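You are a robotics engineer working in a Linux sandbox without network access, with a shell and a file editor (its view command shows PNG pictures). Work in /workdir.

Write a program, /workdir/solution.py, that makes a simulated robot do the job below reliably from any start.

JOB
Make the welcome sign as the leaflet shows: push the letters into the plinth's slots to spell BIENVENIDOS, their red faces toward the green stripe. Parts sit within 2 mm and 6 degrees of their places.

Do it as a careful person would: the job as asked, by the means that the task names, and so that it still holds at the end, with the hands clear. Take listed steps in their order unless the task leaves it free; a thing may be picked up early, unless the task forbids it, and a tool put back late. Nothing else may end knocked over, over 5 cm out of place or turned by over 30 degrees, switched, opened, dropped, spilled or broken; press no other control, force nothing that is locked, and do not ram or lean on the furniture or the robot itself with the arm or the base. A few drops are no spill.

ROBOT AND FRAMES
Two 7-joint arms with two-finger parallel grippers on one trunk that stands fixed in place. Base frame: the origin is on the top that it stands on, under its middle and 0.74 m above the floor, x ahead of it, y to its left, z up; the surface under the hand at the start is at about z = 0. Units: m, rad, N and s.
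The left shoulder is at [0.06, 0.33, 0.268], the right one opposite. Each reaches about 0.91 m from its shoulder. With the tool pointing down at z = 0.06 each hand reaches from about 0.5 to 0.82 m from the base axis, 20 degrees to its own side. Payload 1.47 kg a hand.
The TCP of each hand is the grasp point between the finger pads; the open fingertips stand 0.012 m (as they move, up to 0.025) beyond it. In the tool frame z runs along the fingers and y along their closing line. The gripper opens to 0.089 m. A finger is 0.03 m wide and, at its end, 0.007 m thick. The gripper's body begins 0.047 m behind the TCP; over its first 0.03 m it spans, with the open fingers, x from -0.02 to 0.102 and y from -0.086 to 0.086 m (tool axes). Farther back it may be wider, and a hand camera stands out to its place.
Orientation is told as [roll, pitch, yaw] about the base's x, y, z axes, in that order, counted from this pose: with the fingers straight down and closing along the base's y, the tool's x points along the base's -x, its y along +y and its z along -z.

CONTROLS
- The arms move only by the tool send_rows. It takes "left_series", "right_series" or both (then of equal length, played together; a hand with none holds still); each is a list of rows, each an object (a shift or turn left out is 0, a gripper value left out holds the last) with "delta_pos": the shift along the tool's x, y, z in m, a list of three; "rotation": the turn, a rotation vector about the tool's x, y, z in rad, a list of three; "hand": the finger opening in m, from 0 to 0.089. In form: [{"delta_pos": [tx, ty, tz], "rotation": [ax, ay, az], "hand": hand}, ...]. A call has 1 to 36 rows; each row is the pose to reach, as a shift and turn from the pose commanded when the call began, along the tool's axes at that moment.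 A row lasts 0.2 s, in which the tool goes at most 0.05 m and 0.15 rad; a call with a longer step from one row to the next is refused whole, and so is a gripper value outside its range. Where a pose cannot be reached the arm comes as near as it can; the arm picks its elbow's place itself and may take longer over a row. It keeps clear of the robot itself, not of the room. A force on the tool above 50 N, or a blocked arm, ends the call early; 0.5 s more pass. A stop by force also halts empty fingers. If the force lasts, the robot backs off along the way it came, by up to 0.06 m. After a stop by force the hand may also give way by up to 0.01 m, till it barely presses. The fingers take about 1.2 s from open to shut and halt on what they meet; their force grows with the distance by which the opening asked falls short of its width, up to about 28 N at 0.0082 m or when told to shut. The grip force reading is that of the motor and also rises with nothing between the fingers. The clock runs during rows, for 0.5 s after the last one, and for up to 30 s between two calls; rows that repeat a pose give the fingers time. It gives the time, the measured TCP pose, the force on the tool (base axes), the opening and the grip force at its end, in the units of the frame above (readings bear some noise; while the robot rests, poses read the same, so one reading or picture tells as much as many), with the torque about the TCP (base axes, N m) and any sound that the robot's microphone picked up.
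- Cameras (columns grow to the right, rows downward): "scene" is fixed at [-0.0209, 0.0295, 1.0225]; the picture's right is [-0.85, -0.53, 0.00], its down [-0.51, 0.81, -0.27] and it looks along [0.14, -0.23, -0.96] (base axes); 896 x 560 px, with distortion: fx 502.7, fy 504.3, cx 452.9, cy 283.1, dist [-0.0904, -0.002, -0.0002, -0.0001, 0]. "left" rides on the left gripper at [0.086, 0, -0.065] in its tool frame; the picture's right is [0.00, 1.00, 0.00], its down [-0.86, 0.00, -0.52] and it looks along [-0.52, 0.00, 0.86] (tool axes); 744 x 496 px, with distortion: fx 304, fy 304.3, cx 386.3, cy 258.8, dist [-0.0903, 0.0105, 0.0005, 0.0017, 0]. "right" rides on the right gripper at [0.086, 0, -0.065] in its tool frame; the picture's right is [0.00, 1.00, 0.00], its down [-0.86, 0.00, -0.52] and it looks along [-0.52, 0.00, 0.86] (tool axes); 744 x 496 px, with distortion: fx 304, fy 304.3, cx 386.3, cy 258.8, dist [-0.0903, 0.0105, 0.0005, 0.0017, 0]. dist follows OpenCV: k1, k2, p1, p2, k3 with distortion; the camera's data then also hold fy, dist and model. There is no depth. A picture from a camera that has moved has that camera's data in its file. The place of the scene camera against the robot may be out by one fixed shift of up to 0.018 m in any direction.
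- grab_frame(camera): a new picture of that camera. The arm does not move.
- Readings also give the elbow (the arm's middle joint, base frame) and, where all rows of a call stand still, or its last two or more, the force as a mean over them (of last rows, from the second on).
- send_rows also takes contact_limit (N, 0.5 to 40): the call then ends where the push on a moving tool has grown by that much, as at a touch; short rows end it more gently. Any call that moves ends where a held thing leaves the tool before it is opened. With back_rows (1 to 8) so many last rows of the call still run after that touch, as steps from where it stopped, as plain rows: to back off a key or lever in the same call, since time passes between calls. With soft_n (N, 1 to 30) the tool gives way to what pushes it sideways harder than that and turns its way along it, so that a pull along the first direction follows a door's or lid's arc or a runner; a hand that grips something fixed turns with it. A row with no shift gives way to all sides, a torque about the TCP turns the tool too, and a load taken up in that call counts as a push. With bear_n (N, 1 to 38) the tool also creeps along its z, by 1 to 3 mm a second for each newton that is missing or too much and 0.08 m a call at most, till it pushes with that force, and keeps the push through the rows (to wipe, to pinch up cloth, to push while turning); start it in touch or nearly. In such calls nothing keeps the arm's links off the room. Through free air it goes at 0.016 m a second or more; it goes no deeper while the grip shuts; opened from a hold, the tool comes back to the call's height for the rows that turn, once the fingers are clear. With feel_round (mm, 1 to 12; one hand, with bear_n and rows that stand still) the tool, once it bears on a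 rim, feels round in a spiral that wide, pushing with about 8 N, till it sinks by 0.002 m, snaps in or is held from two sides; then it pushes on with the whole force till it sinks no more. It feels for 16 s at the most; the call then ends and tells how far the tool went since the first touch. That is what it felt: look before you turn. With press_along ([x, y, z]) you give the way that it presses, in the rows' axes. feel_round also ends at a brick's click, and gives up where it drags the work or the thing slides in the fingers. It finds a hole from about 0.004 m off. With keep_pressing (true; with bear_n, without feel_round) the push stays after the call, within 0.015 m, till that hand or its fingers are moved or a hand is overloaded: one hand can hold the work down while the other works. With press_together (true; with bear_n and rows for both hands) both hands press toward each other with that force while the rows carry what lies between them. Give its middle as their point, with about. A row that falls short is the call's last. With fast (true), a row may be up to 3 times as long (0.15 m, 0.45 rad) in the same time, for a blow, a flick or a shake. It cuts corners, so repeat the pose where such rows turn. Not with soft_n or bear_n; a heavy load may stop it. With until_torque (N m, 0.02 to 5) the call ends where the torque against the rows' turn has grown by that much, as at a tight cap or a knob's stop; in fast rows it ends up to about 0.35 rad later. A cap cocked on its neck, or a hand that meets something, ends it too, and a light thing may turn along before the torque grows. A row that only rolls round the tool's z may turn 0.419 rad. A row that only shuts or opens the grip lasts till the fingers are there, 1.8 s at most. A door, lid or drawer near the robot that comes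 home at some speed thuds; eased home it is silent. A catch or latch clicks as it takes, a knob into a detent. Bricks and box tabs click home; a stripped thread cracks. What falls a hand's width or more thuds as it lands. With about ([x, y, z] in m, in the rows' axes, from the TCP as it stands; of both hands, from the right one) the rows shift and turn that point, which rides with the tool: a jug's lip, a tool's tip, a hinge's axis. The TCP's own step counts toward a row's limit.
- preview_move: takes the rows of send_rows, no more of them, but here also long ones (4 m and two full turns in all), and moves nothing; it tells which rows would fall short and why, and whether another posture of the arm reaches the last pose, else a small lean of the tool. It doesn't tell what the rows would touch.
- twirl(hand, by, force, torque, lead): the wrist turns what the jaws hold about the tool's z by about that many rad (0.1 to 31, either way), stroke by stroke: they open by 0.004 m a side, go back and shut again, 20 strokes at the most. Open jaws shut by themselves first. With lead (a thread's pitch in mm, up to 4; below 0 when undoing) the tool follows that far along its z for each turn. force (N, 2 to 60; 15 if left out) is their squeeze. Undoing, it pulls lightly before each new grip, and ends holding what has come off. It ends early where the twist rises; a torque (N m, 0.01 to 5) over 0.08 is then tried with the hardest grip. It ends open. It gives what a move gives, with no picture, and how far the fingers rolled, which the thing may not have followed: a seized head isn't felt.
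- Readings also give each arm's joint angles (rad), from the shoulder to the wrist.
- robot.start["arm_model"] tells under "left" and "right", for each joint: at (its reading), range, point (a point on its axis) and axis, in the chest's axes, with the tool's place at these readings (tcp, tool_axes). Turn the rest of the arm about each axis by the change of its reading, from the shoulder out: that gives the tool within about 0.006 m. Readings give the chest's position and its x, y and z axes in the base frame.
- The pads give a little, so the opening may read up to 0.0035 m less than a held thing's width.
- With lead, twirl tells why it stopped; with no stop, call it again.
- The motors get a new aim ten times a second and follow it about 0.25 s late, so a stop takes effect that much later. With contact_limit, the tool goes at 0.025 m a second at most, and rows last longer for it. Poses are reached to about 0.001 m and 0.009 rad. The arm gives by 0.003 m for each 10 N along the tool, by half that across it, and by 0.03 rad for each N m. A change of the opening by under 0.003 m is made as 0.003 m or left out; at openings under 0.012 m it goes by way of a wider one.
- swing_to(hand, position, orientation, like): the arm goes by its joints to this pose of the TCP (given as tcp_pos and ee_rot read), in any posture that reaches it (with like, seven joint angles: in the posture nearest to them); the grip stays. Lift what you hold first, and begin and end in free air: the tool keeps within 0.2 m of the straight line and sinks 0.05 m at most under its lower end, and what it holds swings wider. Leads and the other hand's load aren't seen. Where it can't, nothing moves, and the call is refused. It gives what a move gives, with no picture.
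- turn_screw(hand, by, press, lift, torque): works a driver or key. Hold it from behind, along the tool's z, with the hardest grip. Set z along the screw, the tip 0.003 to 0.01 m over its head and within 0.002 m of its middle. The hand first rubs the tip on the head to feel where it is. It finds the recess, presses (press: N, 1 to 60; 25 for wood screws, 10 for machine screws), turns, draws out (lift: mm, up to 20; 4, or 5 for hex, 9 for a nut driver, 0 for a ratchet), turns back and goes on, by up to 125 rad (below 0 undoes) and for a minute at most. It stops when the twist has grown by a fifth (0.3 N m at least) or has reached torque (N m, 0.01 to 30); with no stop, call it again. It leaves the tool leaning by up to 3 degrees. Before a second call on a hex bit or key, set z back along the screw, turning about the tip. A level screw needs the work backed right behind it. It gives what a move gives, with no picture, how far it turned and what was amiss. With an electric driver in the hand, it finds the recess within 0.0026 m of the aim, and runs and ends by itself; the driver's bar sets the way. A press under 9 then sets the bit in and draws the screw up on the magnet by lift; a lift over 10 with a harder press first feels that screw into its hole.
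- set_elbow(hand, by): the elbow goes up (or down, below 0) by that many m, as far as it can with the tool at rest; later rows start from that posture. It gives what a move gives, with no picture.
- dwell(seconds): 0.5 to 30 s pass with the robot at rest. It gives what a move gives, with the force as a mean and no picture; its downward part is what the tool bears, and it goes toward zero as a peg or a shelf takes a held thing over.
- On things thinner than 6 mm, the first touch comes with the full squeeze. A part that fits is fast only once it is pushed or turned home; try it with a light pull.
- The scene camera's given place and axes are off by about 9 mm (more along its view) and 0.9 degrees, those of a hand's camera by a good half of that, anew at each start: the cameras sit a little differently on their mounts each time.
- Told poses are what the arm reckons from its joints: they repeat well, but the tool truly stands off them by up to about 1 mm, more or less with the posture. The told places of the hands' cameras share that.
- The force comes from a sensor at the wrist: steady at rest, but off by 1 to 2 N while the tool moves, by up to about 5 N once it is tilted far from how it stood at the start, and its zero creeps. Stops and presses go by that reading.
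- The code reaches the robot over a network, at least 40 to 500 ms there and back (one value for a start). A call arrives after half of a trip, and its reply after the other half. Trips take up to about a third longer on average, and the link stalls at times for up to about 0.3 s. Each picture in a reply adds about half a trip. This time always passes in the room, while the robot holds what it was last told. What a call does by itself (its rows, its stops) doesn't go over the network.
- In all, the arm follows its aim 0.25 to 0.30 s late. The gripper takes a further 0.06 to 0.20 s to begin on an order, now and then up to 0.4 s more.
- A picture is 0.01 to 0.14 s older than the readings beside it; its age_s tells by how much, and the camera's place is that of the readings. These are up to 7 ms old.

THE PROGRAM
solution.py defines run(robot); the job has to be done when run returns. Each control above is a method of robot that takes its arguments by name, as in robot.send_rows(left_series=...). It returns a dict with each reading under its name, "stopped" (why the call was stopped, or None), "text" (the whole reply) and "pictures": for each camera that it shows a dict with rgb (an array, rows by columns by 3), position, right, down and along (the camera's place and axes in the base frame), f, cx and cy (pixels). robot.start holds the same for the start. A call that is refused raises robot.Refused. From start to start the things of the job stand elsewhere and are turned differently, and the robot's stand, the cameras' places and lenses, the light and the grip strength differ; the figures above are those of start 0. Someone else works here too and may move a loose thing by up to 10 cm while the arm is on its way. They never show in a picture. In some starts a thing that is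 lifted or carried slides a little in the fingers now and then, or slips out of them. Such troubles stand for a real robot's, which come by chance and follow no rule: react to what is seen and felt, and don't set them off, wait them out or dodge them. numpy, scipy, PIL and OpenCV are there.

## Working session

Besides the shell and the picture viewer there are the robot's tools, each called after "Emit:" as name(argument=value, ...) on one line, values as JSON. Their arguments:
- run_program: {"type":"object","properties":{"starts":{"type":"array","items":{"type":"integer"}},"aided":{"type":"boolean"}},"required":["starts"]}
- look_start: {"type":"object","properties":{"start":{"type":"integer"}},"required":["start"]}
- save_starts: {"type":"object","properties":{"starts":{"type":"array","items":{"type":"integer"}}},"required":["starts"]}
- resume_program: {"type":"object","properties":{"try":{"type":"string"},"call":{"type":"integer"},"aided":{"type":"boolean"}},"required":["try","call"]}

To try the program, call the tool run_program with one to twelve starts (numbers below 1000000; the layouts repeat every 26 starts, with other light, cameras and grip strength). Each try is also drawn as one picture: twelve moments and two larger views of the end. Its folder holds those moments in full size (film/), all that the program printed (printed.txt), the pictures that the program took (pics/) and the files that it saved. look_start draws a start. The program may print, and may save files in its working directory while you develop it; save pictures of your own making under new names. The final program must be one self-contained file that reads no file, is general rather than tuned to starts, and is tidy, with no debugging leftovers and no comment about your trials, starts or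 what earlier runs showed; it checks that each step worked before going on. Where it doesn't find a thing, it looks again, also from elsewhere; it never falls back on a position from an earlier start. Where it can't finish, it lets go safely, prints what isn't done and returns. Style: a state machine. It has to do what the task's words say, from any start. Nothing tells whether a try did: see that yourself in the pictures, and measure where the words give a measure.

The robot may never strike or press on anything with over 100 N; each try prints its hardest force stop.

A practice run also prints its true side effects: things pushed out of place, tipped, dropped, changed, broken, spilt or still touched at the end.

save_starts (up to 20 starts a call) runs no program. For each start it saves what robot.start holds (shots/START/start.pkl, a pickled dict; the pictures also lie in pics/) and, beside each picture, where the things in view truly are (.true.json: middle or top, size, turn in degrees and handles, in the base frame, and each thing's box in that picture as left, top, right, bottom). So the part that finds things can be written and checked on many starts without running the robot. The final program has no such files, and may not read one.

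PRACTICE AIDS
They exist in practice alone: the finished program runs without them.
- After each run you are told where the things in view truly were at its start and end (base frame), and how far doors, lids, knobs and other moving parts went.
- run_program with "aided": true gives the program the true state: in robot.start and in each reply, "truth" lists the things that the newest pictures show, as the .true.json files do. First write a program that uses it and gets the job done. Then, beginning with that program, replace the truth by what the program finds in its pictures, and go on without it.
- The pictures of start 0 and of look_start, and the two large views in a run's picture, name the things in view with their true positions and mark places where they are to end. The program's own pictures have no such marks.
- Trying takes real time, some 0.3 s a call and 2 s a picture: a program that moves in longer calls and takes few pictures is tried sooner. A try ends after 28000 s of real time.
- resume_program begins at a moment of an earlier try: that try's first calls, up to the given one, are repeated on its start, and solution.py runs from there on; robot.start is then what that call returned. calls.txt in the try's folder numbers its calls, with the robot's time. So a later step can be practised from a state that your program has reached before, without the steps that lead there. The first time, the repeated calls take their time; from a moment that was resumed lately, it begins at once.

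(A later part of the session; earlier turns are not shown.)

Emit:
run_program(starts=[0,1,2,3], aided=true)

```text
start 0: the program ran to its end; ended at 421 s after 268 calls; force stops 0; side effects: none; picture: runs/017_start0/film.png
truly, at the start (base frame, m): sign plinth middle [0.244, -0.181, 0.019], turned -106.0 degrees; red letter b middle [0.175, -0.52, 0.043], turned -90.0 degrees; red letter i middle [0.175, 0.21, 0.043], turned -90.0 degrees; red letter e middle [0.235, 0.15, 0.043], turned -90.0 degrees; red letter n middle [0.115, -0.46, 0.043], turned -90.0 degrees; red letter v middle [0.115, 0.21, 0.043], turned -90.0 degrees; red letter e middle [0.235, -0.52, 0.043], turned -90.0 degrees; red letter n middle [0.175, 0.15, 0.043], turned -90.0 degrees; red letter i middle [0.175, -0.46, 0.043], turned -90.0 degrees; red letter d middle [0.115, -0.52, 0.043], turned -90.0 degrees; red letter o middle [0.235, 0.21, 0.043], turned -90.0 degrees; red letter s middle [0.115, 0.15, 0.043], turned -90.0 degrees; leaflet middle [0.504, -0.119, 0.133], turned -97.0 degrees
truly, at the end (base frame, m): sign plinth middle [0.245, -0.181, 0.019], turned -106.0 degrees; red letter b middle [0.296, -0.001, 0.063], turned -105.0 degrees; red letter i middle [0.286, -0.033, 0.063], turned -105.0 degrees; red letter e middle [0.278, -0.064, 0.063], turned -105.0 degrees; red letter n middle [0.233, -0.221, 0.063], turned -105.0 degrees; red letter v middle [0.255, -0.144, 0.063], turned -106.0 degrees; red letter e middle [0.244, -0.182, 0.063], turned -106.0 degrees; red letter n middle [0.267, -0.102, 0.063], turned -106.0 degrees; red letter i middle [0.224, -0.254, 0.063], turned -105.0 degrees; red letter d middle [0.215, -0.286,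 0.063], turned -106.0 degrees; red letter o middle [0.204, -0.324, 0.063], turned -106.0 degrees; red letter s middle [0.194, -0.362, 0.063], turned -106.0 degrees; leaflet middle [0.504, -0.119, 0.133], turned -97.0 degrees
filled 11 calls 268 clock 420.8

start 1: the program ran to its end; ended at 518 s after 264 calls; force stops 0; side effects: none; picture: runs/017_start1/film.png
truly, at the start (base frame, m): sign plinth middle [0.241, -0.189, 0.019], turned -81.0 degrees; red letter b middle [0.175, -0.52, 0.043], turned -90.0 degrees; red letter i middle [0.175, 0.21, 0.043], turned -90.0 degrees; red letter e middle [0.235, 0.15, 0.043], turned -90.0 degrees; red letter n middle [0.115, -0.46, 0.043], turned -90.0 degrees; red letter v middle [0.115, 0.21, 0.043], turned -90.0 degrees; red letter e middle [0.235, -0.52, 0.043], turned -90.0 degrees; red letter n middle [0.175, 0.15, 0.043], turned -90.0 degrees; red letter i middle [0.175, -0.46, 0.043], turned -90.0 degrees; red letter d middle [0.115, -0.52, 0.043], turned -90.0 degrees; red letter o middle [0.235, 0.21, 0.043], turned -90.0 degrees; red letter s middle [0.115, 0.15, 0.043], turned -90.0 degrees; leaflet middle [0.465, -0.161, 0.133], turned -99.0 degrees
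truly, at the end (base frame, m): sign plinth middle [0.241, -0.189, 0.019], turned -81.0 degrees; red letter b middle [0.212, -0.004, 0.063], turned -81.0 degrees; red letter i middle [0.217, -0.037, 0.063], turned -81.0 degrees; red letter e middle [0.222, -0.069, 0.063], turned -81.0 degrees; red letter n middle [0.248, -0.23, 0.063], turned -81.0 degrees; red letter v middle [0.235, -0.151, 0.063], turned -81.0 degrees; red letter e middle [0.241, -0.191, 0.063], turned -81.0 degrees; red letter n middle [0.228, -0.108, 0.063], turned -81.0 degrees; red letter i middle [0.253, -0.264, 0.063], turned -81.0 degrees; red letter d middle [0.258, -0.297, 0.063], turned -81.0 degrees; red letter o middle [0.264, -0.336, 0.063], turned -81.0 degrees; red letter s middle [0.27, -0.374, 0.063], turned -81.0 degrees; leaflet middle [0.465, -0.161, 0.133], turned -99.0 degrees
filled 11 calls 264 clock 517.4

start 2: the program ran to its end; ended at 245 s after 136 calls; force stops 0; side effects: sg is still touched; picture: runs/017_start2/film.png
truly, at the start (base frame, m): sign plinth middle [0.301, -0.275, 0.019], turned 91.0 degrees; red letter b middle [0.175, -0.52, 0.043], turned -90.0 degrees; red letter i middle [0.175, 0.21, 0.043], turned -90.0 degrees; red letter e middle [0.235, 0.15, 0.043], turned -90.0 degrees; red letter n middle [0.115, -0.46, 0.043], turned -90.0 degrees; red letter v middle [0.115, 0.21, 0.043], turned -90.0 degrees; red letter e middle [0.235, -0.52, 0.043], turned -90.0 degrees; red letter n middle [0.175, 0.15, 0.043], turned -90.0 degrees; red letter i middle [0.175, -0.46, 0.043], turned -90.0 degrees; red letter d middle [0.115, -0.52, 0.043], turned -90.0 degrees; red letter o middle [0.235, 0.21, 0.043], turned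 -90.0 degrees; red letter s middle [0.115, 0.15, 0.043], turned -90.0 degrees; leaflet middle [0.508, -0.168, 0.133], turned -92.0 degrees
truly, at the end (base frame, m): sign plinth middle [0.301, -0.275, 0.019], turned 91.0 degrees; red letter b middle [0.303, -0.462, 0.063], turned 91.0 degrees; red letter i middle [0.301, -0.427, 0.157], turned 91.0 degrees; red letter e middle [0.235, 0.15, 0.043], turned -90.0 degrees; red letter n middle [0.115, -0.46, 0.043], turned -90.0 degrees; red letter v middle [0.115, 0.21, 0.043], turned -90.0 degrees; red letter e middle [0.235, -0.52, 0.043], turned -90.0 degrees; red letter n middle [0.175, 0.15, 0.043], turned -90.0 degrees; red letter i middle [0.175, -0.46, 0.043], turned -90.0 degrees; red letter d middle [0.115, -0.52, 0.043], turned -90.0 degrees; red letter o middle [0.235, 0.21, 0.043], turned -90.0 degrees; red letter s middle [0.115, 0.15, 0.043], turned -90.0 degrees; leaflet middle [0.508, -0.168, 0.133], turned -92.0 degrees; handle bar middle [0.075, 0.62, 0.018], turned -90.0 degrees
INSERT: the I does not go home
Not done: IENVENIDOS
filled 1 calls 136 clock 244.5

start 3: the program ran to its end; ended at 503 s after 311 calls; force stops 0; side effects: none; picture: runs/017_start3/film.png
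truly, at the start (base frame, m): sign plinth middle [0.26, -0.15, 0.019], turned 81.0 degrees; red letter b middle [0.175, -0.52, 0.043], turned -90.0 degrees; red letter i middle [0.175, 0.21, 0.043], turned -90.0 degrees; red letter e middle [0.235, 0.15, 0.043], turned -90.0 degrees; red letter n middle [0.115, -0.46, 0.043], turned -90.0 degrees; red letter v middle [0.115, 0.21, 0.043], turned -90.0 degrees; red letter e middle [0.235, -0.52, 0.043], turned -90.0 degrees; red letter n middle [0.175, 0.15, 0.043], turned -90.0 degrees; red letter i middle [0.175, -0.46, 0.043], turned -90.0 degrees; red letter d middle [0.115, -0.52, 0.043], turned -90.0 degrees; red letter o middle [0.235, 0.21, 0.043], turned -90.0 degrees; red letter s middle [0.115, 0.15, 0.043], turned -90.0 degrees; leaflet middle [0.48, -0.135, 0.133], turned -85.0 degrees
truly, at the end (base frame, m): sign plinth middle [0.259, -0.151, 0.019], turned 81.0 degrees; red letter b middle [0.228, -0.335, 0.063], turned 80.0 degrees; red letter i middle [0.271, -0.075, 0.063], turned 81.0 degrees; red letter e middle [0.259, -0.149, 0.063], turned 81.0 degrees; red letter n middle [0.245, -0.231, 0.063], turned 81.0 degrees; red letter v middle [0.252, -0.189, 0.063], turned 81.0 degrees; red letter e middle [0.239, -0.27, 0.063], turned 81.0 degrees; red letter n middle [0.265, -0.11, 0.063], turned 81.0 degrees; red letter i middle [0.233, -0.302, 0.063], turned 81.0 degrees; red letter d middle [0.277, -0.043, 0.063], turned 81.0 degrees; red letter o middle [0.283, -0.004, 0.063], turned 81.0 degrees; red letter s middle [0.289, 0.035, 0.063], turned 81.0 degrees; leaflet middle [0.48, -0.135, 0.133], turned -85.0 degrees; handle bar middle [0.075, 0.62, 0.018], turned -90.0 degrees
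filled 11 calls 311 clock 502.7
```

```bash
cd /workdir; sed -n '/== CHOOSE/,$p' runs/017_start2/notes.txt | cut -c1-210
```

```text
== CHOOSE
choose B right [('right', 0.031)]
== PICK
   #95 176.5 swing r [175.4 -520.7 190.0] [0.1 -0.2 90.1] F[0.0, 0.2, -0.2] g30.0 q[-0.0,-1.3,-0.8,2.8,-0.7,1.6,1.3]  
   #96 pic right
rack 61 [0.1183 0.936 ]
   #97 178.1 send_ r [176.4 -520.2 109.8] [0.1 -0.1 90.3] F[0.2, 0.5, -0.1] g30.0   
   #98 180.3 send_ r [175.8 -521.0 69.9] [0.0 -0.1 90.2] F[0.2, 0.5, -0.3] g30.0  cont=8 
   #99 181.9 send_ r [175.8 -521.0 70.0] [0.0 -0.1 90.2] F[0.1, 0.4, -0.3] g8.8   
   #100 183.6 send_ r [176.3 -520.9 89.4] [0.0 -0.1 90.2] F[0.1, 0.2, -0.6] g8.8   
   #101 185.0 send_ r [175.9 -520.7 190.2] [0.0 -0.1 90.2] F[0.1, 0.0, -0.2] g8.8   
== CARRY
   #102 188.8 swing r [302.1 -461.8 190.2] [-0.1 0.1 -89.3] F[0.1, 0.1, -0.4] g8.8 q[0.8,-1.3,-0.9,2.6,-0.9,1.6,-1.2]  
== ALIGN
   #103 189.7 send_ r [280.5 -461.0 180.1] [0.0 0.0 -89.4] F[0.4, 0.5, -0.4] g8.8   
   #104 pic right ('b', 'in tool', array([-1. , -0.5, 27.1]), 0)
fit_plinth 197 39 [-0.0007 -0.0024 -0.0012]
   #105 191.2 send_ r [281.8 -461.9 120.0] [-0.1 0.1 -89.4] F[0.1, 0.3, -0.3] g8.8   
   #106 pic right ('b', 'in tool', array([-1.1,  0.2, 26. ]), 0)
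fit_plinth 183 33 [-0.0001 -0.0001 -0.0003]
spread [[1.1, -1.2], [1.3, -1.2]]
   #107 192.5 send_ r [282.0 -462.0 107.3] [-0.1 0.8 -89.4] F[0.1, 0.3, -0.4] g8.8   
   #108 194.9 send_ r [281.8 -462.1 101.6] [-0.1 0.8 -89.4] F[0.2, 0.3, 0.2] g8.8  cont=3 the force on the tool changed by as much as was asked
hold [-0.2452 -0.3128 -1.0015] [-1.5558  0.2534  0.1894]
   #109 195.8 send_ r [282.7 -460.6 109.4] [-0.1 0.0 -89.4] F[0.2, 0.3, -0.7] g8.8   
   #110 pic right ('b', 'in tool', array([-0.4, -0.6, 27.4]), 0)
== INSERT
   #111 196.9 send_ r [305.2 -461.0 111.3] [-0.2 0.1 -89.5] F[0.0, 0.2, -0.3] g8.8   
   #112 199.3 send_ r [304.8 -461.3 101.4] [-0.1 0.1 -89.4] F[0.2, 0.5, 0.3] g8.8  cont=5 the force on the tool changed by as much as was asked
short 0.011644300746283844
   #113 204.1 send_ r [303.1 -461.1 89.6] [0.2 -0.1 -89.4] F[0.1, 0.1, 0.7] g8.8  bear=10 feel=5 it sank and bears again, or is held from two sides the right tool went since the first touch: [-0.0017, 0.0003, -
   #114 206.0 send_ r [303.3 -461.3 89.6] [0.3 -0.1 -89.5] F[-1.1, 0.8, 10.0] g8.8  bear=10 soft=2 
short -0.00014961586703750307
== RELEASE
   #115 207.8 send_ r [303.2 -461.2 89.5] [0.2 -0.1 -89.4] F[0.1, 0.2, -0.3] g29.6   
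   #116 209.4 send_ r [301.9 -461.0 187.0] [0.3 -0.1 -89.4] F[0.3, 0.5, -0.4] g29.6   
== CHOOSE
choose I right [('right', 0.03), ('right', 0.025)]
== PICK
   #117 212.6 swing r [369.4 -138.8 198.0] [-2.4 -0.3 17.6] F[0.2, 0.1, -0.3] g29.6 q[0.6,-0.3,0.0,2.5,-0.0,1.0,-2.9]  
   #118 214.6 swing r [229.6 199.3 244.5] [-0.5 0.8 73.3] F[-0.1, 0.5, -0.3] g29.6 q[0.4,0.5,1.1,1.6,-0.5,1.3,-2.9]  
   #119 216.0 swing r [173.9 206.1 189.9] [-0.2 0.1 89.8] F[0.3, 0.3, -0.3] g29.6 q[0.3,0.8,1.3,1.7,-0.8,1.3,-2.9]  
   #120 pic right
rack 56 [0.6376 1.4341]
   #121 217.6 send_ r [174.8 205.1 109.3] [-0.2 0.1 89.7] F[0.2, 0.0, -0.5] g29.6   
   #122 219.9 send_ r [174.9 205.0 69.7] [-0.1 0.1 89.7] F[0.0, 0.0, -0.3] g29.6  cont=8 
   #123 221.4 send_ r [175.1 204.9 69.5] [-0.2 0.1 90.2] F[0.2, 0.2, -0.3] g8.8   
   #124 223.1 send_ r [175.8 205.1 89.7] [-0.2 0.1 90.2] F[0.3, 0.2, -0.5] g8.8   
   #125 224.6 send_ r [175.7 204.9 190.1] [-0.1 0.1 90.2] F[0.2, 0.1, -0.5] g8.8   
== CARRY
   #126 227.5 swing r [370.1 -116.1 227.7] [-5.7 4.7 5.6] F[0.0, 0.2, -0.5] g8.8 q[-0.3,-0.3,0.9,2.2,0.2,1.2,-2.8]  
   #127 229.7 swing r [303.8 -424.4 189.5] [-0.2 0.1 -89.6] F[0.4, 0.2, -0.4] g8.8 q[-0.2,-0.7,-0.1,2.8,-0.1,1.1,-1.9]  
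== ALIGN
   #128 230.5 send_ r [282.0 -423.7 179.1] [-0.1 0.1 -89.5] F[0.2, 0.2, -0.5] g8.8   
   #129 pic right ('i', 'in tool', array([-5.4, -0. , 28.1]), 0)
fit_plinth 220 31 [0.0001 0.0002 0.0005]
   #130 232.1 send_ r [281.5 -424.5 120.0] [-0.1 0.1 -89.5] F[0.2, 0.2, 0.0] g8.8   
   #131 pic right ('i', 'in tool', array([-5.6, -0.5, 28. ]), 0)
fit_plinth 204 25 [-0.0006  0.     -0.0001]
spread [[-0.8, -0.5], [-1.0, -0.6]]
== INSERT
   #132 233.2 send_ r [303.7 -423.8 111.2] [-0.2 0.1 -89.4] F[0.2, 0.3, -0.4] g8.8   
   #133 235.3 send_ r [304.0 -424.4 102.6] [-0.1 0.1 -89.4] F[0.2, 0.1, 0.0] g8.8  cont=5 the force on the tool changed by as much as was asked
short 0.013099046138035197
   #134 241.0 send_ r [302.4 -421.9 91.3] [0.4 -0.2 -88.9] F[0.0, 0.0, 0.6] g8.8  bear=10 feel=5 it sank and bears again, or is held from two sides the right tool went since the first touch: [-0.0018, 0.0025, -
   #135 242.9 send_ r [302.7 -422.4 91.0] [0.4 -0.1 -89.0] F[-0.7, 1.3, 10.5] g8.8  bear=10 soft=2 
short 0.001514561067834902
>>> INSERT: the I does not go home
== GIVE_UP
>>> Not done: IENVENIDOS
   #136 244.5 send_ r [301.5 -421.7 184.8] [0.2 -0.1 -89.0] F[0.2, 0.1, -0.5] g8.8   
== FINISH
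```

```bash
cd /workdir; for s in 0 1 3; do echo "--- $s"; grep -E "^(spread|hold|short|choose|mount|>>>)|feel=" runs/017_start$s/notes.txt | cut -c1-60,150-260 | awk '/^choose/{printf "\n"}{printf "%s | ",$0}' | cut -c1-330; echo; done
```

```text
--- 0
mount [ 0.0072 -0.0009 -0.0095] [-0.0002  0.0017  0.0063] [  | mount [ 0.001   0.0003 -0.0063] [-0.0062  0.0033 -0.0055] [  | 
choose B right [('right', 0.032)] | spread [[-0.3, -0.0], [0.0, -0.3]] | short 9.972209016126388e-05 | short 9.999999999982245e-05 | 
choose I right [('left', 0.026), ('right', 0.037), ('right', | spread [[-0.3, -0.3], [0.1, -0.5]] | short -8.984814835540783e-05 | short -0.0001898481483554107 | 
choose E right [('left', 0.034), ('right', 0.038), ('right', | spread [[-0.1, -0.4], [0.1, -0.5]] | short -0.00020134791010452402 | short -0.00020106225414383283 | 
choose N right [('left', 0.029), ('right', 0.037), ('right', | spread [[0.2, -0.3], [0.2, -0.3]] | short -0.0002996470156258757 | short -0.00029893973825986103 | 
choose V right [('left', 0.013), ('right', 0.024)] | spread [[-0.1, -0.3], [0.2, -0.4]] | short 0.009900119470765759 |    #134 217.0 send_ r [256.1 -144.4 90.0] [0.8 -0.3 74.3] F[ the right tool went since the first touch: [0.001, -0.001, -0.0002] | short -0.00039426323397688534 | 
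choose E right [('right', 0.033)] | spread [[0.0, -0.4], [1.2, -0.8]] | short -0.00019992377906693365 | short -0.00019989780018669218 | 
choose N right [('right', 0.026)] | spread [[-0.3, 0.3], [0.1, -0.0]] | short -1.5959455978986625e-16 | short 9.120493373038219e-08 | 
choose I right [('right', 0.036)] | spread [[-0.0, -0.6], [0.1, -0.7]] | short 3.1024273489110854e-07 | short 4.124588914716787e-07 | 
choose D right [('right', 0.035)] | spread [[0.3, -0.6], [0.3, -0.5]] | short 0.00010027831176460944 | short 0.00010017591215057131 | 
choose O right [('right', 0.008)] | spread [[-0.2, -0.2], [-0.3, -0.1]] | short 9.979408701146081e-05 | short 9.969208642963967e-05 | 
choose S right [('right', 0.001)] | spread [[0.2, -0.1], [0.2, -0.1]] | short 0.009899564112586454 |    #258 405.4 send_ r [194.0 -362.1 89.8] [0.5 -0.6 74.1] F[the right tool went since the first touch: [0.0002, -0.001, 0.0001] | short -0.0001989093582190002 | 

--- 1
mount [ 0.0006 -0.0022  0.004 ] [-0.0047 -0.0075 -0.001 ] [  | mount [-0.0039  0.0032  0.0064] [-0.0053  0.0017  0.0004] [  | 
choose B right [('right', 0.032)] | spread [[-0.6, 0.5], [-0.0, 0.1]] | short 0.00010010119996609751 | short 9.999999999984327e-05 | 
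choose I right [('left', 0.026), ('right', 0.036), ('right', | spread [[-0.3, -0.2], [0.2, -0.5]] | short 1.0078024449688971e-07 | short -8.093482941195357e-05 | 
choose E right [('left', 0.034), ('right', 0.038), ('right', | spread [[0.1, -0.6], [-0.2, -0.3]] | short 0.011300942201100748 |    #100 194.9 send_ r [221.5 -70.1 89.2] [-0.2 -1.0 98.8] F[e right tool went since the first touch: [-0.0005, -0.0029, -0.0117] | short -0.00038984158618735054 | 
choose N right [('left', 0.029), ('right', 0.036), ('right', | spread [[0.3, -0.5], [0.2, -0.3]] | short 0.00970018090492223 |    #118 230.4 send_ r [228.6 -109.7 89.4] [-0.2 -1.1 99.3] F the right tool went since the first touch: [0.0004, -0.002, 0.0003] | short 1.0196690002454989e-05 | 
choose V right [('left', 0.016), ('right', 0.024)] | spread [[0.4, 0.1], [2.6, 0.1]] | short 0.0002987547278085201 | short 0.0002984069727402505 | 
choose E right [('right', 0.035)] | spread [[1.0, -0.9], [0.4, -0.5]] | short 0.01010069870000238 |    #153 295.1 send_ r [241.4 -191.2 89.9] [0.1 -1.1 99.3] F[he right tool went since the first touch: [0.0002, -0.001, 0.0002] | short -0.00040442210391998523 | 
choose N right [('right', 0.024)] | spread [[0.1, 0.4], [0.1, 0.6]] | short -0.0001995577490653752 | short -0.0003003717132529504 | 
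choose I right [('right', 0.037)] | spread [[0.1, -0.6], [0.7, -1.0]] | short -0.0001947502663543904 | short -0.0001947502663543904 | 
choose D right [('right', 0.037)] | spread [[0.2, -0.5], [0.7, -0.7]] | short -0.00010087168081622522 | short -0.00010111549385327656 | 
choose O left [('left', 0.025), ('right', 0.021)] | spread [[-0.3, 0.4], [-0.1, 0.1]] | short 6.115247242616251e-08 | short -9.966150749114028e-05 | 
choose S right [('right', 0.024)] | spread [[0.2, -0.2], [0.7, -0.4]] | short 0.0003996603051231451 | short 0.00029966030512314223 | 

--- 3
mount [ 0.0027 -0.0024  0.007 ] [ 0.0015 -0.003  -0.0097] [  | mount [ 0.001  0.005 -0.003] [0.0007 0.0067 0.0049] [ 0.2601 | 
choose B right [('right', 0.026)] | spread [[0.0, 1.2], [-0.2, 1.1]] | short 0.011100549546749015 |    #69 118.1 send_ r [230.4 -335.6 89.1] [0.6 -0.4 -99.0] F[e right tool went since the first touch: [-0.002, -0.0014, -0.0116] | short -0.0005974831572702899 | 
choose I right [('left', 0.016), ('right', 0.018), ('right', | spread [[-1.4, 1.8], [-0.6, 2.1]] | hold [0.1382 1.0608 1.6644] [1.8949 0.1307 0.6163] | short 0.009458008233362 |    #91 165.6 send_ r [234.0 -299.8 87.4] [0.1 -1.1 -98.9] F[3, -0.0014, -0.0023] | short -0.002331041035711974 | 
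choose E right [('left', 0.027), ('right', 0.032), ('right', | spread [[-0.2, 0.8], [0.2, 0.5]] | short 0.010200441387731261 |    #109 192.4 send_ r [239.4 -270.5 89.4] [-0.4 -0.4 -99.2] s the right tool went since the first touch: [-0.0001, -0.0003, -0.0101] | short -0.00039920147770644565 | 
choose N right [('left', 0.025), ('right', 0.032), ('right', | spread [[-1.3, 2.8], [-1.4, 2.8]] | hold [0.7838 0.2471 3.7768] [0.5624 0.3788 3.9555] | short 0.0009895062149068087 | short -0.00011402472428426874 | 
choose V right [('left', 0.01), ('right', 0.013)] | spread [[-0.7, 0.6], [-0.4, 0.6]] | short 0.010302325904809909 |    #152 257.1 send_ r [251.3 -188.9 89.6] [0.3 0.7 -99.5] F[he right tool went since the first touch: [-0.001, -0.0007, -0.01] | short 7.449869317770197e-06 | 
choose E right [('left', 0.028), ('right', 0.03)] | spread [[-0.8, 1.0], [-1.2, 1.4]] | hold [-0.0174  1.2345  0.6792] [0.4574 0.8563 0.495 ] | short -6.104944399717288e-05 | short -0.0001569700681123068 | 
choose N right [('left', 0.026), ('right', 0.031)] | spread [[-0.8, 1.1], [-0.9, 1.3]] | short 0.010499347953336687 |    #199 322.9 send_ r [264.3 -110.3 89.8] [0.4 0.3 -99.2] F[e right tool went since the first touch: [-0.0014, -0.001, -0.0103] | short 0.0005051371148874426 | 
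choose I right [('left', 0.022), ('right', 0.03)] | spread [[1.5, 0.2], [-1.0, 0.5]] | short 0.0008001903410317368 | short 0.0008001903410317368 | 
choose D right [('right', 0.026)] | spread [[0.8, 2.2], [-0.7, 1.8]] | hold [ 0.8277 -0.0586  2.5294] [-0.252   0.4833  3.5097] | short 0.01103497594853041 |    #244 392.2 send_ r [277.4 -41.7 90.7] [-0.3 -2.9 -99.3] Fthe right tool went since the first touch: [0.0001, -0.0001, -0.0102] | short 0.000536769972294425 | 
choose O left [('left', 0.026), ('right', 0.025)] | spread [[0.6, -0.9], [0.5, -0.9]] | short -9.536773381130931e-05 | short -9.547071765713538e-05 | 
choose S right [('left', 0.024), ('right', 0.028)] | spread [[-1.0, 1.4], [-0.6, 1.2]] | hold [0.4299 1.3955 0.8863] [0.437  1.3911 0.8804] | short 0.0002036203148663568 | short 6.181430364876617e-06 | 
```

```bash
cd /workdir; sed -n '1,/== CHOOSE/p' runs/017_start2/notes.txt | cut -c1-170
```

```text
== WITHDRAW
   #1 1.7 send_ l [388.5 -46.0 285.3] [0.0 0.0 0.0] F[0.0, -0.1, 0.0] g29.6   
   #2 3.0 send_ l [388.6 -45.2 360.0] [0.0 0.0 0.0] F[-0.1, 0.0, 0.0] g29.6   
   #3 4.7 send_ l [299.9 56.1 330.0] [-0.1 -0.1 0.0] F[0.3, -0.2, 0.2] g29.6   
   #4 6.6 send_ r [66.4 -623.8 310.4] [-0.1 0.0 0.0] F[0.1, 0.0, 0.0] g30.0   
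== FIND_PLINTH
   #5 8.8 swing r [150.0 -473.7 234.4] [2.8 -2.7 13.3] F[0.2, -0.4, 0.0] g30.0 q[-1.8,-1.3,0.4,2.8,0.4,1.7,1.3]  
   #6 11.0 swing r [-238.6 -662.2 280.0] [0.4 -0.7 2.4] F[-0.3, 0.0, 0.2] g30.0 q[-2.2,-0.1,-0.1,2.0,-0.0,1.3,0.8]  
   #7 12.7 swing l [126.7 149.9 249.5] [0.1 -10.0 0.0] F[0.3, -0.3, 0.4] g29.6 q[1.1,-1.2,0.2,2.8,0.0,1.4,-2.0]  
   #8 pic left
   #9 15.5 swing l [290.4 314.5 255.7] [-15.0 11.3 116.4] F[-0.1, -0.3, 0.3] g29.6 q[-0.0,-1.3,0.0,2.9,0.1,1.2,-1.1]  
   #10 18.6 swing l [-117.7 615.9 456.4] [8.9 20.2 -38.1] F[0.2, -0.3, 0.2] g29.6 q[-1.9,-0.7,-0.2,2.1,-0.1,1.4,0.4]  
   #11 20.2 swing l [-238.3 662.2 279.1] [-0.5 -0.2 -2.3] F[0.4, -0.1, 0.3] g29.6 q[-2.2,-0.1,-0.1,2.0,-0.0,1.2,0.8]  
   #12 22.7 swing r [126.9 -499.7 249.4] [-0.2 -10.0 0.2] F[-0.4, -0.1, 0.1] g30.0 q[-1.6,-1.2,0.1,2.8,0.3,1.5,1.6]  
   #13 pic right
== CALIBRATE
   #14 25.2 swing r [308.6 -447.7 196.5] [-0.7 -4.0 -0.6] F[0.0, 0.0, -0.1] g30.0 q[-1.1,-0.9,0.6,2.7,0.5,1.2,2.2]  
   #15 27.6 swing r [329.6 -188.6 214.1] [-0.1 -0.2 0.0] F[0.1, 0.0, -0.1] g30.0 q[-0.8,-1.2,0.9,2.5,0.8,1.5,2.8]  
   #16 pic right
   #17 31.4 swing r [309.3 -286.9 214.3] [0.0 0.0 89.9] F[0.1, 0.0, -0.1] g30.0 q[-0.7,-1.0,0.7,2.7,0.6,1.4,1.2]  
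   #18 pic right
   #19 33.7 swing r [286.9 -187.8 214.6] [0.2 0.1 -180.0] F[0.1, 0.2, -0.3] g30.0 q[-0.2,-0.9,0.6,2.7,0.5,1.3,0.1]  
   #20 pic right
calibrate [422, 422, 377, 422]
mount [-0.0039 -0.0059  0.0068] [-0.0069  0.0039  0.0002] [ 0.3018 -0.2755]
   #21 37.5 swing r [149.8 -491.1 200.0] [4.3 -3.3 2.1] F[0.4, 0.1, -0.1] g30.0 q[-1.6,-1.1,0.3,2.9,0.4,1.5,1.6]  
   #22 39.5 swing r [-136.7 -552.4 202.2] [6.7 -5.4 -1.7] F[0.2, 0.0, -0.2] g30.0 q[-2.4,-0.4,0.1,2.5,0.1,1.2,0.8]  
   #23 41.0 swing r [-237.3 -662.8 280.4] [0.4 -0.5 2.4] F[0.0, 0.4, -0.4] g30.0 q[-2.3,-0.1,-0.0,2.0,-0.0,1.3,0.8]  
   #24 44.2 swing l [-188.6 596.9 520.5] [3.1 32.2 -61.6] F[0.4, -0.4, 0.2] g29.6 q[-1.9,-0.7,-0.3,2.0,-0.1,1.3,-0.2]  
   #25 46.6 swing l [206.0 610.2 350.7] [-4.3 11.2 -57.5] F[0.5, -0.2, 0.4] g29.6 q[-1.3,-0.6,0.3,2.2,-0.1,1.5,1.1]  
   #26 49.8 swing l [310.1 135.5 210.2] [2.8 -1.4 117.2] F[-0.1, -0.2, 0.2] g29.6 q[-0.4,-0.8,0.9,2.5,0.6,1.3,-1.0]  
   #27 52.2 swing l [321.5 -125.8 214.4] [0.0 0.0 0.0] F[0.5, 0.1, 0.1] g29.6 q[-0.1,0.6,1.3,1.8,-0.6,1.2,-1.7]  
   #28 pic left
   #29 55.1 swing l [301.3 -224.8 214.2] [0.0 0.1 90.2] F[-0.2, -0.3, 0.4] g29.6 q[0.6,0.6,0.8,1.4,-0.4,1.3,-0.2]  
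   #30 pic left
   #31 57.7 swing l [279.0 -124.9 214.7] [0.2 0.0 179.9] F[-0.1, -0.3, 0.8] g29.6 q[0.5,0.2,0.6,1.9,-0.1,1.1,1.2]  
   #32 pic left
calibrate [365, 81, 365, 100]
mount [-0.0018 -0.0071 -0.0032] [-0.002  -0.0073 -0.0109] [ 0.2999 -0.2748]
== TAKE_STOCK
   #33 61.5 swing l [269.0 154.7 215.1] [-0.1 0.9 114.0] F[-0.3, -0.1, 0.7] g29.6 q[0.7,-0.7,0.0,2.7,0.0,1.2,-0.5]  
   #34 63.6 swing l [126.3 150.0 249.7] [0.2 -10.1 -0.3] F[0.2, -0.3, 0.4] g29.6 q[1.7,-1.1,-0.2,2.8,-0.3,1.5,-1.5]  
   #35 pic left
   #36 66.0 swing l [140.8 180.3 204.9] [0.0 -19.9 -0.1] F[-0.4, -0.5, 0.2] g29.6 q[1.8,-1.4,-0.1,3.0,-0.5,1.6,-1.4]  
   #37 pic left
   #38 67.7 swing l [84.1 179.6 197.8] [0.0 -30.3 0.1] F[-0.2, -0.5, 0.6] g29.6 q[1.8,-1.2,0.3,3.0,-0.2,1.5,-1.2]  
   #39 pic left
rack [0.1736 0.1803] 276 V 0.95 0.30 I 0.93 0.49 O 0.86 0.03 S 0.90 0.16 N 0.87 0.23 E 0.83 0.25
   #40 71.0 swing l [263.1 200.4 203.5] [-2.2 -2.6 160.0] F[0.1, -0.4, 0.2] g29.6 q[0.2,-0.8,0.3,2.7,0.2,1.3,0.0]  
   #41 73.3 swing l [176.2 528.7 348.5] [-7.7 -28.9 -74.4] F[0.3, -0.4, 0.4] g29.6 q[-0.9,-0.4,-0.3,2.1,0.1,1.9,0.7]  
   #42 76.2 swing l [-191.5 518.7 304.1] [-5.6 -10.5 -6.1] F[0.2, -0.3, 0.4] g29.6 q[-2.7,-0.4,0.2,2.2,0.1,1.6,0.5]  
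   #43 77.9 swing l [-237.2 663.8 279.3] [-0.5 -0.3 -2.4] F[0.1, -0.6, 1.0] g29.6 q[-2.2,-0.1,-0.1,2.0,-0.0,1.2,0.8]  
   #44 79.9 swing r [115.1 -517.4 201.7] [28.0 -22.5 -12.2] F[0.5, 0.3, -0.6] g30.0 q[-1.6,-0.6,-0.1,2.7,0.3,1.5,1.5]  
   #45 81.7 swing r [126.5 -500.0 250.3] [0.0 -9.9 -0.2] F[0.1, -0.1, -0.3] g30.0 q[-1.6,-1.2,0.1,2.8,0.3,1.5,1.6]  
   #46 pic right
   #47 84.0 swing r [169.3 -489.7 205.0] [0.0 -19.8 -0.1] F[-0.1, 0.1, -0.6] g30.0 q[-1.7,-1.3,0.2,3.0,0.6,1.5,1.4]  
   #48 pic right
   #49 85.5 swing r [112.4 -489.4 197.5] [0.0 -30.0 0.1] F[0.3, 0.0, -0.5] g30.0 q[-1.9,-1.2,-0.1,3.0,0.4,1.5,1.2]  
   #50 pic right
rack [ 0.198  -0.4909] 134 S 0.26 0.01 I 0.56 0.12 B 0.00 0.00 E 0.29 0.04 B 0.43 0.00 E 0.46 0.07
   #51 89.9 swing r [219.0 -171.1 220.1] [3.7 -1.3 -71.8] F[0.2, -0.1, -0.4] g30.0 q[0.3,-1.1,0.4,2.8,0.3,1.3,-1.4]  
   #52 91.8 swing r [126.8 -199.4 250.2] [0.1 -9.9 -0.1] F[0.2, 0.1, -0.2] g30.0 q[1.2,-1.4,0.1,2.8,-0.1,1.6,-1.9]  
   #53 pic right
   #54 96.1 swing r [217.5 -385.2 228.3] [-1.2 -1.0 -149.1] F[0.1, 0.4, -0.2] g30.0 q[-0.3,-1.2,-0.0,2.8,0.0,1.5,-0.9]  
   #55 98.2 swing r [1.1 -565.6 252.5] [2.3 5.8 84.3] F[0.0, 0.1, -0.2] g30.0 q[-1.4,-1.0,-0.3,2.7,-0.3,1.3,0.2]  
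   #56 100.8 swing r [-235.8 -662.9 279.5] [0.3 -0.3 2.5] F[0.2, 0.3, -0.3] g30.0 q[-2.2,-0.1,-0.1,2.0,-0.0,1.2,0.8]  
   #57 102.8 swing l [-129.2 510.5 390.1] [-4.2 -15.0 28.0] F[-0.2, -0.5, 0.5] g29.6 q[-2.6,-0.6,0.0,2.1,0.2,1.8,1.1]  
   #58 104.8 swing l [278.2 598.6 534.6] [33.8 12.5 -63.7] F[-0.2, -0.4, 0.5] g29.6 q[-1.6,-0.8,0.3,2.0,0.5,1.4,0.7]  
   #59 106.8 swing l [376.5 253.6 228.2] [2.8 2.6 -136.0] F[0.0, -0.1, 0.6] g29.6 q[-0.7,-0.8,0.8,2.5,0.6,1.3,0.5]  
   #60 109.7 swing l [150.1 -74.5 196.6] [0.2 0.8 35.5] F[0.5, -0.4, 0.0] g29.6 q[0.3,-0.3,1.0,2.3,0.3,1.0,-1.4]  
   #61 111.1 swing l [126.8 -100.0 250.4] [0.0 -10.2 -0.2] F[-0.3, -0.4, 0.2] g29.6 q[0.4,-0.3,1.0,2.1,0.1,1.1,-1.8]  
   #62 pic left
   #63 114.5 swing l [245.7 185.4 220.7] [7.9 5.5 56.6] F[0.0, -0.6, 0.5] g29.6 q[-0.1,-0.9,0.6,2.6,0.4,1.5,-2.0]  
   #64 117.6 swing l [15.1 511.2 283.0] [49.5 -48.1 -86.0] F[-0.2, -0.5, 0.6] g29.6 q[-1.6,-0.2,-0.7,2.3,0.3,2.1,-0.1]  
   #65 121.9 swing l [-216.6 478.7 723.7] [45.6 43.5 6.8] F[0.0, -0.3, 0.9] g29.6 q[-0.6,0.7,-3.0,1.6,1.1,1.7,-0.2]  
   #66 126.1 swing l [-237.7 662.4 279.2] [-0.3 -0.4 -2.2] F[0.1, -0.6, 0.4] g29.6 q[-2.2,-0.1,-0.1,2.0,-0.0,1.2,0.8]  
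   #67 128.8 swing r [50.9 -589.9 215.2] [22.3 -22.0 -14.7] F[0.1, 0.1, -0.6] g30.0 q[-2.1,-0.4,0.2,2.4,0.4,1.5,1.3]  
   #68 130.0 swing r [125.4 -650.3 249.8] [0.3 -9.8 -0.1] F[0.1, 0.2, -0.5] g30.0 q[-2.0,-0.6,0.4,2.5,0.4,1.3,1.4]  
   #69 pic right
   #70 133.0 swing r [-74.0 -581.5 231.7] [12.4 -5.5 -11.7] F[0.2, 0.3, -0.6] g30.0 q[-2.2,-0.4,0.1,2.4,0.1,1.4,1.2]  
   #71 135.2 swing r [-236.4 -662.3 279.9] [0.6 -0.3 2.4] F[0.3, 0.5, -0.3] g30.0 q[-2.2,-0.1,-0.1,2.0,-0.0,1.3,0.8]  
   #72 137.7 swing l [-144.8 542.7 315.3] [-6.6 -13.6 -9.0] F[-0.4, -0.2, 0.7] g29.6 q[-1.9,-0.4,-0.4,2.1,-0.1,1.7,0.8]  
   #73 140.5 swing l [270.7 493.3 495.8] [-21.5 1.1 -101.9] F[0.4, -0.4, 0.4] g29.6 q[-1.4,-0.5,0.6,1.6,-0.1,2.1,0.5]  
   #74 143.9 swing l [247.0 340.1 205.8] [5.7 -3.2 151.7] F[0.1, 0.0, 0.7] g29.6 q[-0.6,-1.0,0.4,2.8,0.3,1.5,-0.9]  
   #75 146.4 swing l [126.5 149.6 250.3] [0.0 -10.1 -0.1] F[-0.2, -0.5, 0.3] g29.6 q[0.9,-1.2,0.4,2.8,0.2,1.5,-2.1]  
   #76 pic left
   #77 149.6 swing l [140.9 181.5 205.4] [-0.1 -19.7 0.2] F[-0.3, 0.0, 0.5] g29.6 q[1.8,-1.4,-0.2,3.0,-0.5,1.6,-1.4]  
   #78 pic left
   #79 151.2 swing l [84.6 182.0 197.8] [0.0 -30.1 0.2] F[-0.2, -0.5, 0.7] g29.6 q[1.8,-1.2,0.3,3.0,-0.2,1.5,-1.2]  
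   #80 pic left
   #81 154.1 swing l [199.3 182.0 204.9] [0.1 -20.0 -179.7] F[-0.3, -0.2, 0.5] g29.6 q[0.3,-0.7,0.3,2.7,0.3,1.5,0.4]  
   #82 pic left
rack [0.174  0.1803] 401 V 0.95 0.30 I 0.92 0.47 O 0.85 0.03 S 0.91 0.15 N 0.88 0.22 E 0.84 0.25
   #83 156.7 swing l [271.0 368.9 280.7] [9.7 -28.8 -123.9] F[0.1, -0.4, 0.2] g29.6 q[-0.4,-0.6,-0.1,2.5,0.3,1.7,0.5]  
   #84 159.7 swing l [-108.2 478.5 328.7] [4.6 -27.7 -4.2] F[0.1, -0.1, 0.3] g29.6 q[-2.3,-0.6,-0.3,2.3,0.2,1.8,0.6]  
   #85 161.4 swing l [-237.6 663.0 279.5] [-0.2 -0.4 -2.6] F[0.0, 0.1, 0.8] g29.6 q[-2.2,-0.1,-0.1,2.0,-0.0,1.2,0.8]  
   #86 164.1 swing r [41.5 -555.6 202.0] [15.0 -13.6 2.1] F[0.4, 0.3, -0.4] g30.0 q[-1.9,-0.6,0.0,2.6,0.2,1.4,1.2]  
   #87 165.7 swing r [125.7 -500.4 250.5] [0.1 -10.0 -0.1] F[0.0, 0.1, -0.1] g30.0 q[-1.6,-1.2,0.1,2.8,0.3,1.5,1.6]  
   #88 pic right
   #89 168.8 swing r [146.8 -489.9 205.3] [0.3 -19.8 -0.1] F[0.1, 0.0, -0.5] g30.0 q[-1.8,-1.3,0.2,3.0,0.5,1.5,1.4]  
   #90 pic right
   #91 170.3 swing r [90.1 -489.4 198.3] [-0.2 -30.2 0.0] F[0.1, 0.0, -0.5] g30.0 q[-2.0,-1.1,-0.1,3.0,0.4,1.5,1.1]  
   #92 pic right
   #93 173.2 swing r [205.1 -490.6 206.1] [0.0 -20.0 -180.0] F[0.2, 0.4, -0.4] g30.0 q[-0.5,-0.7,-0.1,2.7,-0.2,1.4,-0.5]  
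   #94 pic right
rack [ 0.1752 -0.4908] 241 N 0.96 0.28 I 0.93 0.50 E 0.25 0.06 D 0.97 0.05 B 0.92 0.06 E 0.88 0.22
== CHOOSE
```

View /workdir/runs/017_start0/film.png

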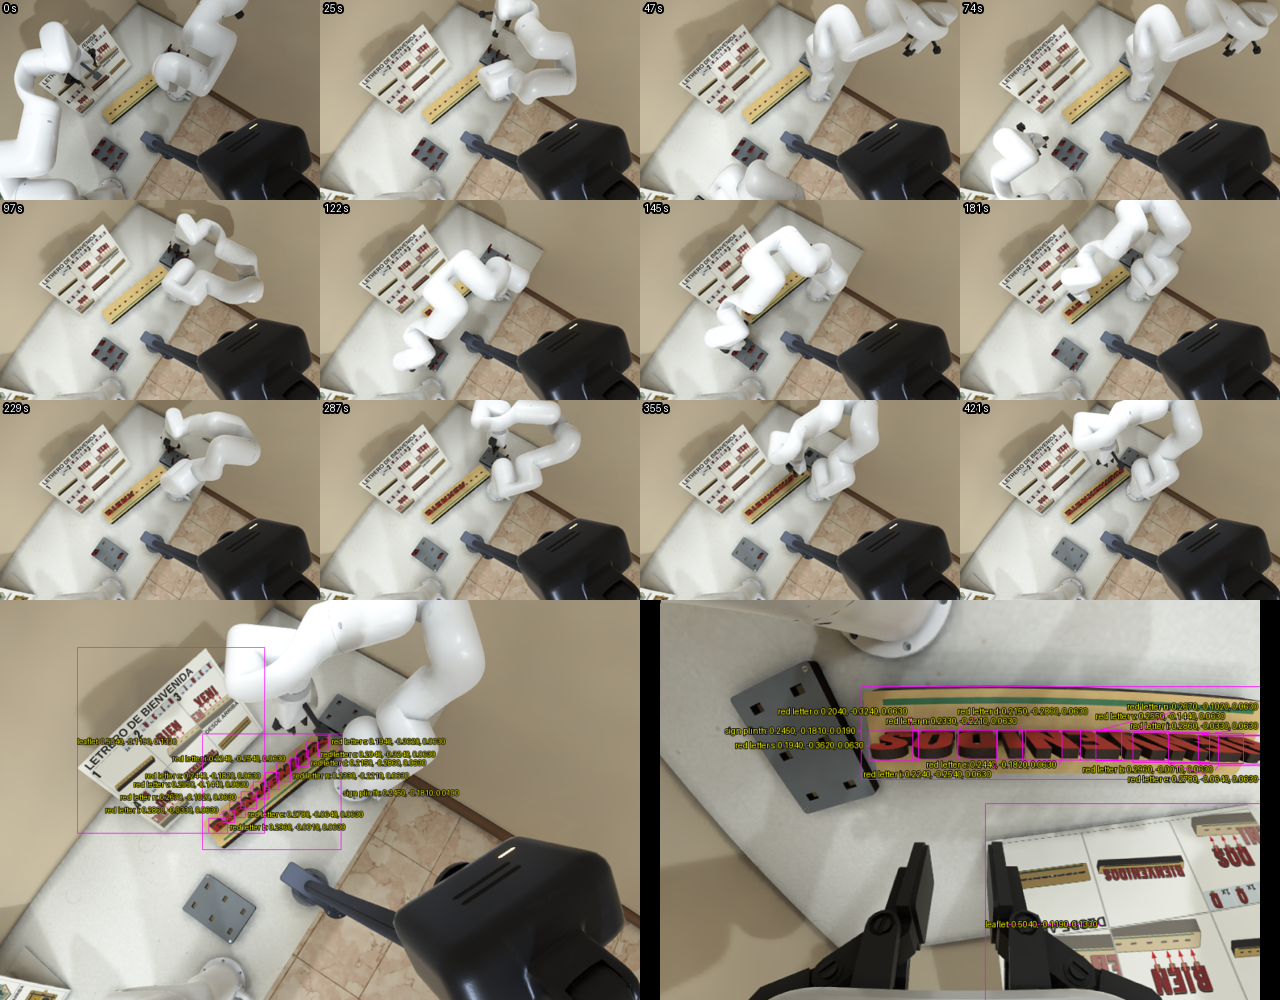

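```bash
cd /workdir; sed -n '/== CHOOSE/,$p' runs/017_start3/notes.txt | grep -vE "swing|^==|^fit|^rack" | sed -n '8,62p' | cut -c1-230; grep -B3 -A1 "feel=" runs/017_start0/notes.txt | cut -c1-260
```

```text
   #63 107.2 send_ r [209.3 -330.9 179.2] [0.1 -0.2 -98.9] F[0.1, 0.4, 0.2] g8.8   
   #64 pic right ('b', 'in tool', array([ 0.9, -0.5, 26.2]), 0)
   #65 108.6 send_ r [209.8 -330.8 119.8] [0.1 -0.2 -98.9] F[0.0, 0.2, -0.1] g8.8   
   #66 pic right ('b', 'in tool', array([ 0.7, -1. , 25.8]), 1)
spread [[0.0, 1.2], [-0.2, 1.1]]
   #67 109.6 send_ r [232.1 -334.4 111.6] [0.0 -0.2 -98.9] F[0.0, 0.0, -0.3] g8.8   
   #68 111.8 send_ r [232.2 -334.0 100.7] [0.1 -0.2 -98.9] F[-0.1, 0.2, 0.4] g8.8  cont=5 the force on the tool changed by as much as was asked
short 0.011100549546749015
   #69 118.1 send_ r [230.4 -335.6 89.1] [0.6 -0.4 -99.0] F[0.7, 0.0, 0.5] g8.8  bear=10 feel=5 it sank and bears again, or is held from two sides the right tool went since the first touch: [-0.002, -0.0014, -0.0116]
   #70 119.9 send_ r [230.9 -335.7 89.0] [0.5 -0.2 -98.9] F[-1.2, -0.3, 9.2] g8.8  bear=10 soft=2 
short -0.0005974831572702899
   #71 121.5 send_ r [230.8 -335.8 89.0] [0.5 -0.2 -99.0] F[-0.1, 0.2, -0.1] g29.5   
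   #72 122.9 send_ r [230.2 -335.5 187.4] [0.5 -0.2 -98.9] F[0.0, 0.1, -0.2] g29.5   
choose I right [('left', 0.016), ('right', 0.018), ('right', 0.033)]
   #74 pic right
   #75 127.1 send_ r [174.4 -462.3 109.1] [-0.1 -0.2 90.2] F[0.2, 0.1, 0.2] g29.5   
   #76 129.3 send_ r [174.3 -462.0 69.6] [0.0 -0.1 90.2] F[-0.1, 0.0, 0.1] g29.5  cont=8 
   #77 130.7 send_ r [175.1 -462.6 69.5] [-0.1 -0.1 90.2] F[0.0, -0.1, 0.1] g8.8   
   #78 132.3 send_ r [175.2 -462.5 89.4] [-0.1 -0.1 90.2] F[-0.1, -0.1, -0.2] g8.8   
   #79 133.7 send_ r [174.9 -462.8 190.2] [0.0 -0.1 90.2] F[0.1, 0.0, -0.2] g8.8   
   #81 137.3 send_ r [216.6 -293.3 179.4] [-0.1 -0.1 -98.9] F[0.1, -0.2, -0.2] g8.8   
   #82 pic right ('i', 'in tool', array([-1.7, -0.3, 26.4]), 0)
   #83 138.6 send_ r [214.9 -293.0 119.4] [-0.1 -0.2 -98.9] F[-0.2, 0.1, 0.0] g8.8   
   #84 pic right ('i', 'in tool', array([-2. , -0.5, 26.4]), 0)
spread [[-1.4, 1.8], [-0.6, 2.1]]
   #85 139.5 send_ r [215.2 -292.9 108.2] [0.1 -1.6 -98.9] F[-0.1, -0.2, 0.1] g8.8   
   #86 142.3 send_ r [215.5 -293.6 101.0] [0.1 -1.6 -98.9] F[-0.2, 0.1, 0.3] g8.8  cont=3 the force on the tool changed by as much as was asked
hold [0.1382 1.0608 1.6644] [1.8949 0.1307 0.6163]
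   #87 143.2 send_ r [215.3 -294.5 109.2] [-0.2 -0.7 -98.6] F[-0.1, 0.0, -0.2] g8.8   
   #88 pic right ('i', 'in tool', array([-1.4, -1. , 26.2]), 0)
   #89 144.1 send_ r [237.9 -297.6 111.4] [-0.3 -0.7 -98.6] F[-0.1, -0.1, -0.1] g8.8   
   #90 146.4 send_ r [237.1 -298.7 99.1] [-0.3 -0.8 -98.6] F[-0.3, -0.9, -0.6] g8.8  cont=5 the force on the tool changed by as much as was asked
short 0.009458008233362
   #91 165.6 send_ r [234.0 -299.8 87.4] [0.1 -1.1 -98.9] F[-1.4, -2.9, 9.2] g8.8  bear=10 feel=5  the right tool went since the first touch: [-0.0033, -0.0014, -0.0023]
   #92 167.4 send_ r [234.0 -299.8 87.3] [0.1 -1.0 -98.9] F[-0.8, -1.1, 12.4] g8.8  bear=10 soft=2 
short -0.002331041035711974
   #93 169.4 send_ r [234.0 -299.9 87.3] [0.1 -1.0 -99.0] F[-0.2, 0.1, 0.0] g30.0   
   #94 170.8 send_ r [232.4 -301.1 186.7] [0.4 -0.5 -98.9] F[0.0, 0.0, -0.3] g30.0   
choose E right [('left', 0.027), ('right', 0.032), ('right', 0.033)]
   #96 pic right
   #97 175.1 send_ r [235.1 -520.0 108.9] [0.1 -0.2 90.3] F[0.0, 0.1, 0.1] g30.0   
   #98 177.2 send_ r [234.9 -520.1 69.7] [0.1 -0.2 90.3] F[0.2, 0.0, -0.1] g30.0  cont=8 
   #99 178.7 send_ r [234.9 -520.1 69.7] [0.1 -0.1 90.3] F[0.2, -0.1, -0.1] g8.8   
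   #100 180.2 send_ r [234.9 -519.9 89.8] [0.1 -0.2 90.3] F[-0.1, 0.1, -0.1] g8.8   
   #101 181.7 send_ r [235.2 -519.8 190.5] [0.1 -0.2 90.2] F[0.0, 0.1, -0.2] g8.8   
   #103 185.2 send_ r [219.8 -265.8 179.4] [-0.1 -0.2 -98.7] F[-0.1, -0.1, -0.3] g8.8   
   #104 pic right ('e', 'in tool', array([ 0.8, -0.9, 26.4]), 0)
   #105 186.5 send_ r [218.0 -266.6 119.4] [0.2 0.0 -99.3] F[0.0, -0.1, 0.0] g8.8   
   #106 pic right ('e', 'in tool', array([ 0.6, -0.2, 26.4]), 0)
spread [[-0.2, 0.8], [0.2, 0.5]]
   #107 187.4 send_ r [240.0 -269.5 111.8] [0.2 0.0 -99.2] F[-0.2, 0.1, -0.1] g8.8   
   #108 189.6 send_ r [239.2 -270.6 99.9] [0.2 0.0 -99.2] F[-0.1, -0.5, -0.1] g8.8  cont=5 the force on the tool changed by as much as was asked
short 0.010200441387731261
   #109 192.4 send_ r [239.4 -270.5 89.4] [-0.4 -0.4 -99.2] F[-0.5, -0.1, 0.6] g8.8  bear=10 feel=5 it sank and bears again, or is held from two sides the right tool went since the first touch: [-0.0001, -0.0003, -0.0101]
   #110 194.2 send_ r [239.4 -270.6 89.3] [-0.2 -0.4 -99.2] F[-0.4, 0.7, 8.6] g8.8  bear=10 soft=2 
   #132 207.6 send_ r [255.1 -143.6 112.3] [0.1 0.1 74.8] F[0.1, -0.5, -0.1] g8.8   
   #133 209.8 send_ r [254.6 -143.1 100.2] [0.1 0.1 74.7] F[0.0, -0.9, 0.1] g8.8  cont=5 the force on the tool changed by as much as was asked
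short 0.009900119470765759
   #134 217.0 send_ r [256.1 -144.4 90.0] [0.8 -0.3 74.3] F[-0.4, -0.3, -0.3] g8.8  bear=10 feel=5 it sank and bears again, or is held from two sides the right tool went since the first touch: [0.001, -0.001, -0.0002]
   #135 218.8 send_ r [255.8 -144.4 89.9] [0.6 -0.5 74.2] F[-2.2, -0.6, 10.8] g8.8  bear=10 soft=2 
--
   #256 396.3 send_ r [193.5 -360.4 111.1] [0.1 -0.1 74.5] F[-0.1, -0.6, 0.0] g8.8   
   #257 398.8 send_ r [193.7 -360.9 99.7] [0.1 -0.1 74.5] F[0.0, -0.2, -0.5] g8.8  cont=5 the force on the tool changed by as much as was asked
short 0.009899564112586454
   #258 405.4 send_ r [194.0 -362.1 89.8] [0.5 -0.6 74.1] F[-0.2, -0.1, 0.6] g8.8  bear=10 feel=5 it sank and bears again, or is held from two sides the right tool went since the first touch: [0.0002, -0.001, 0.0001]
   #259 407.2 send_ r [194.0 -361.8 89.6] [0.5 -0.4 74.1] F[-1.5, -1.7, 8.1] g8.8  bear=10 soft=2 
```

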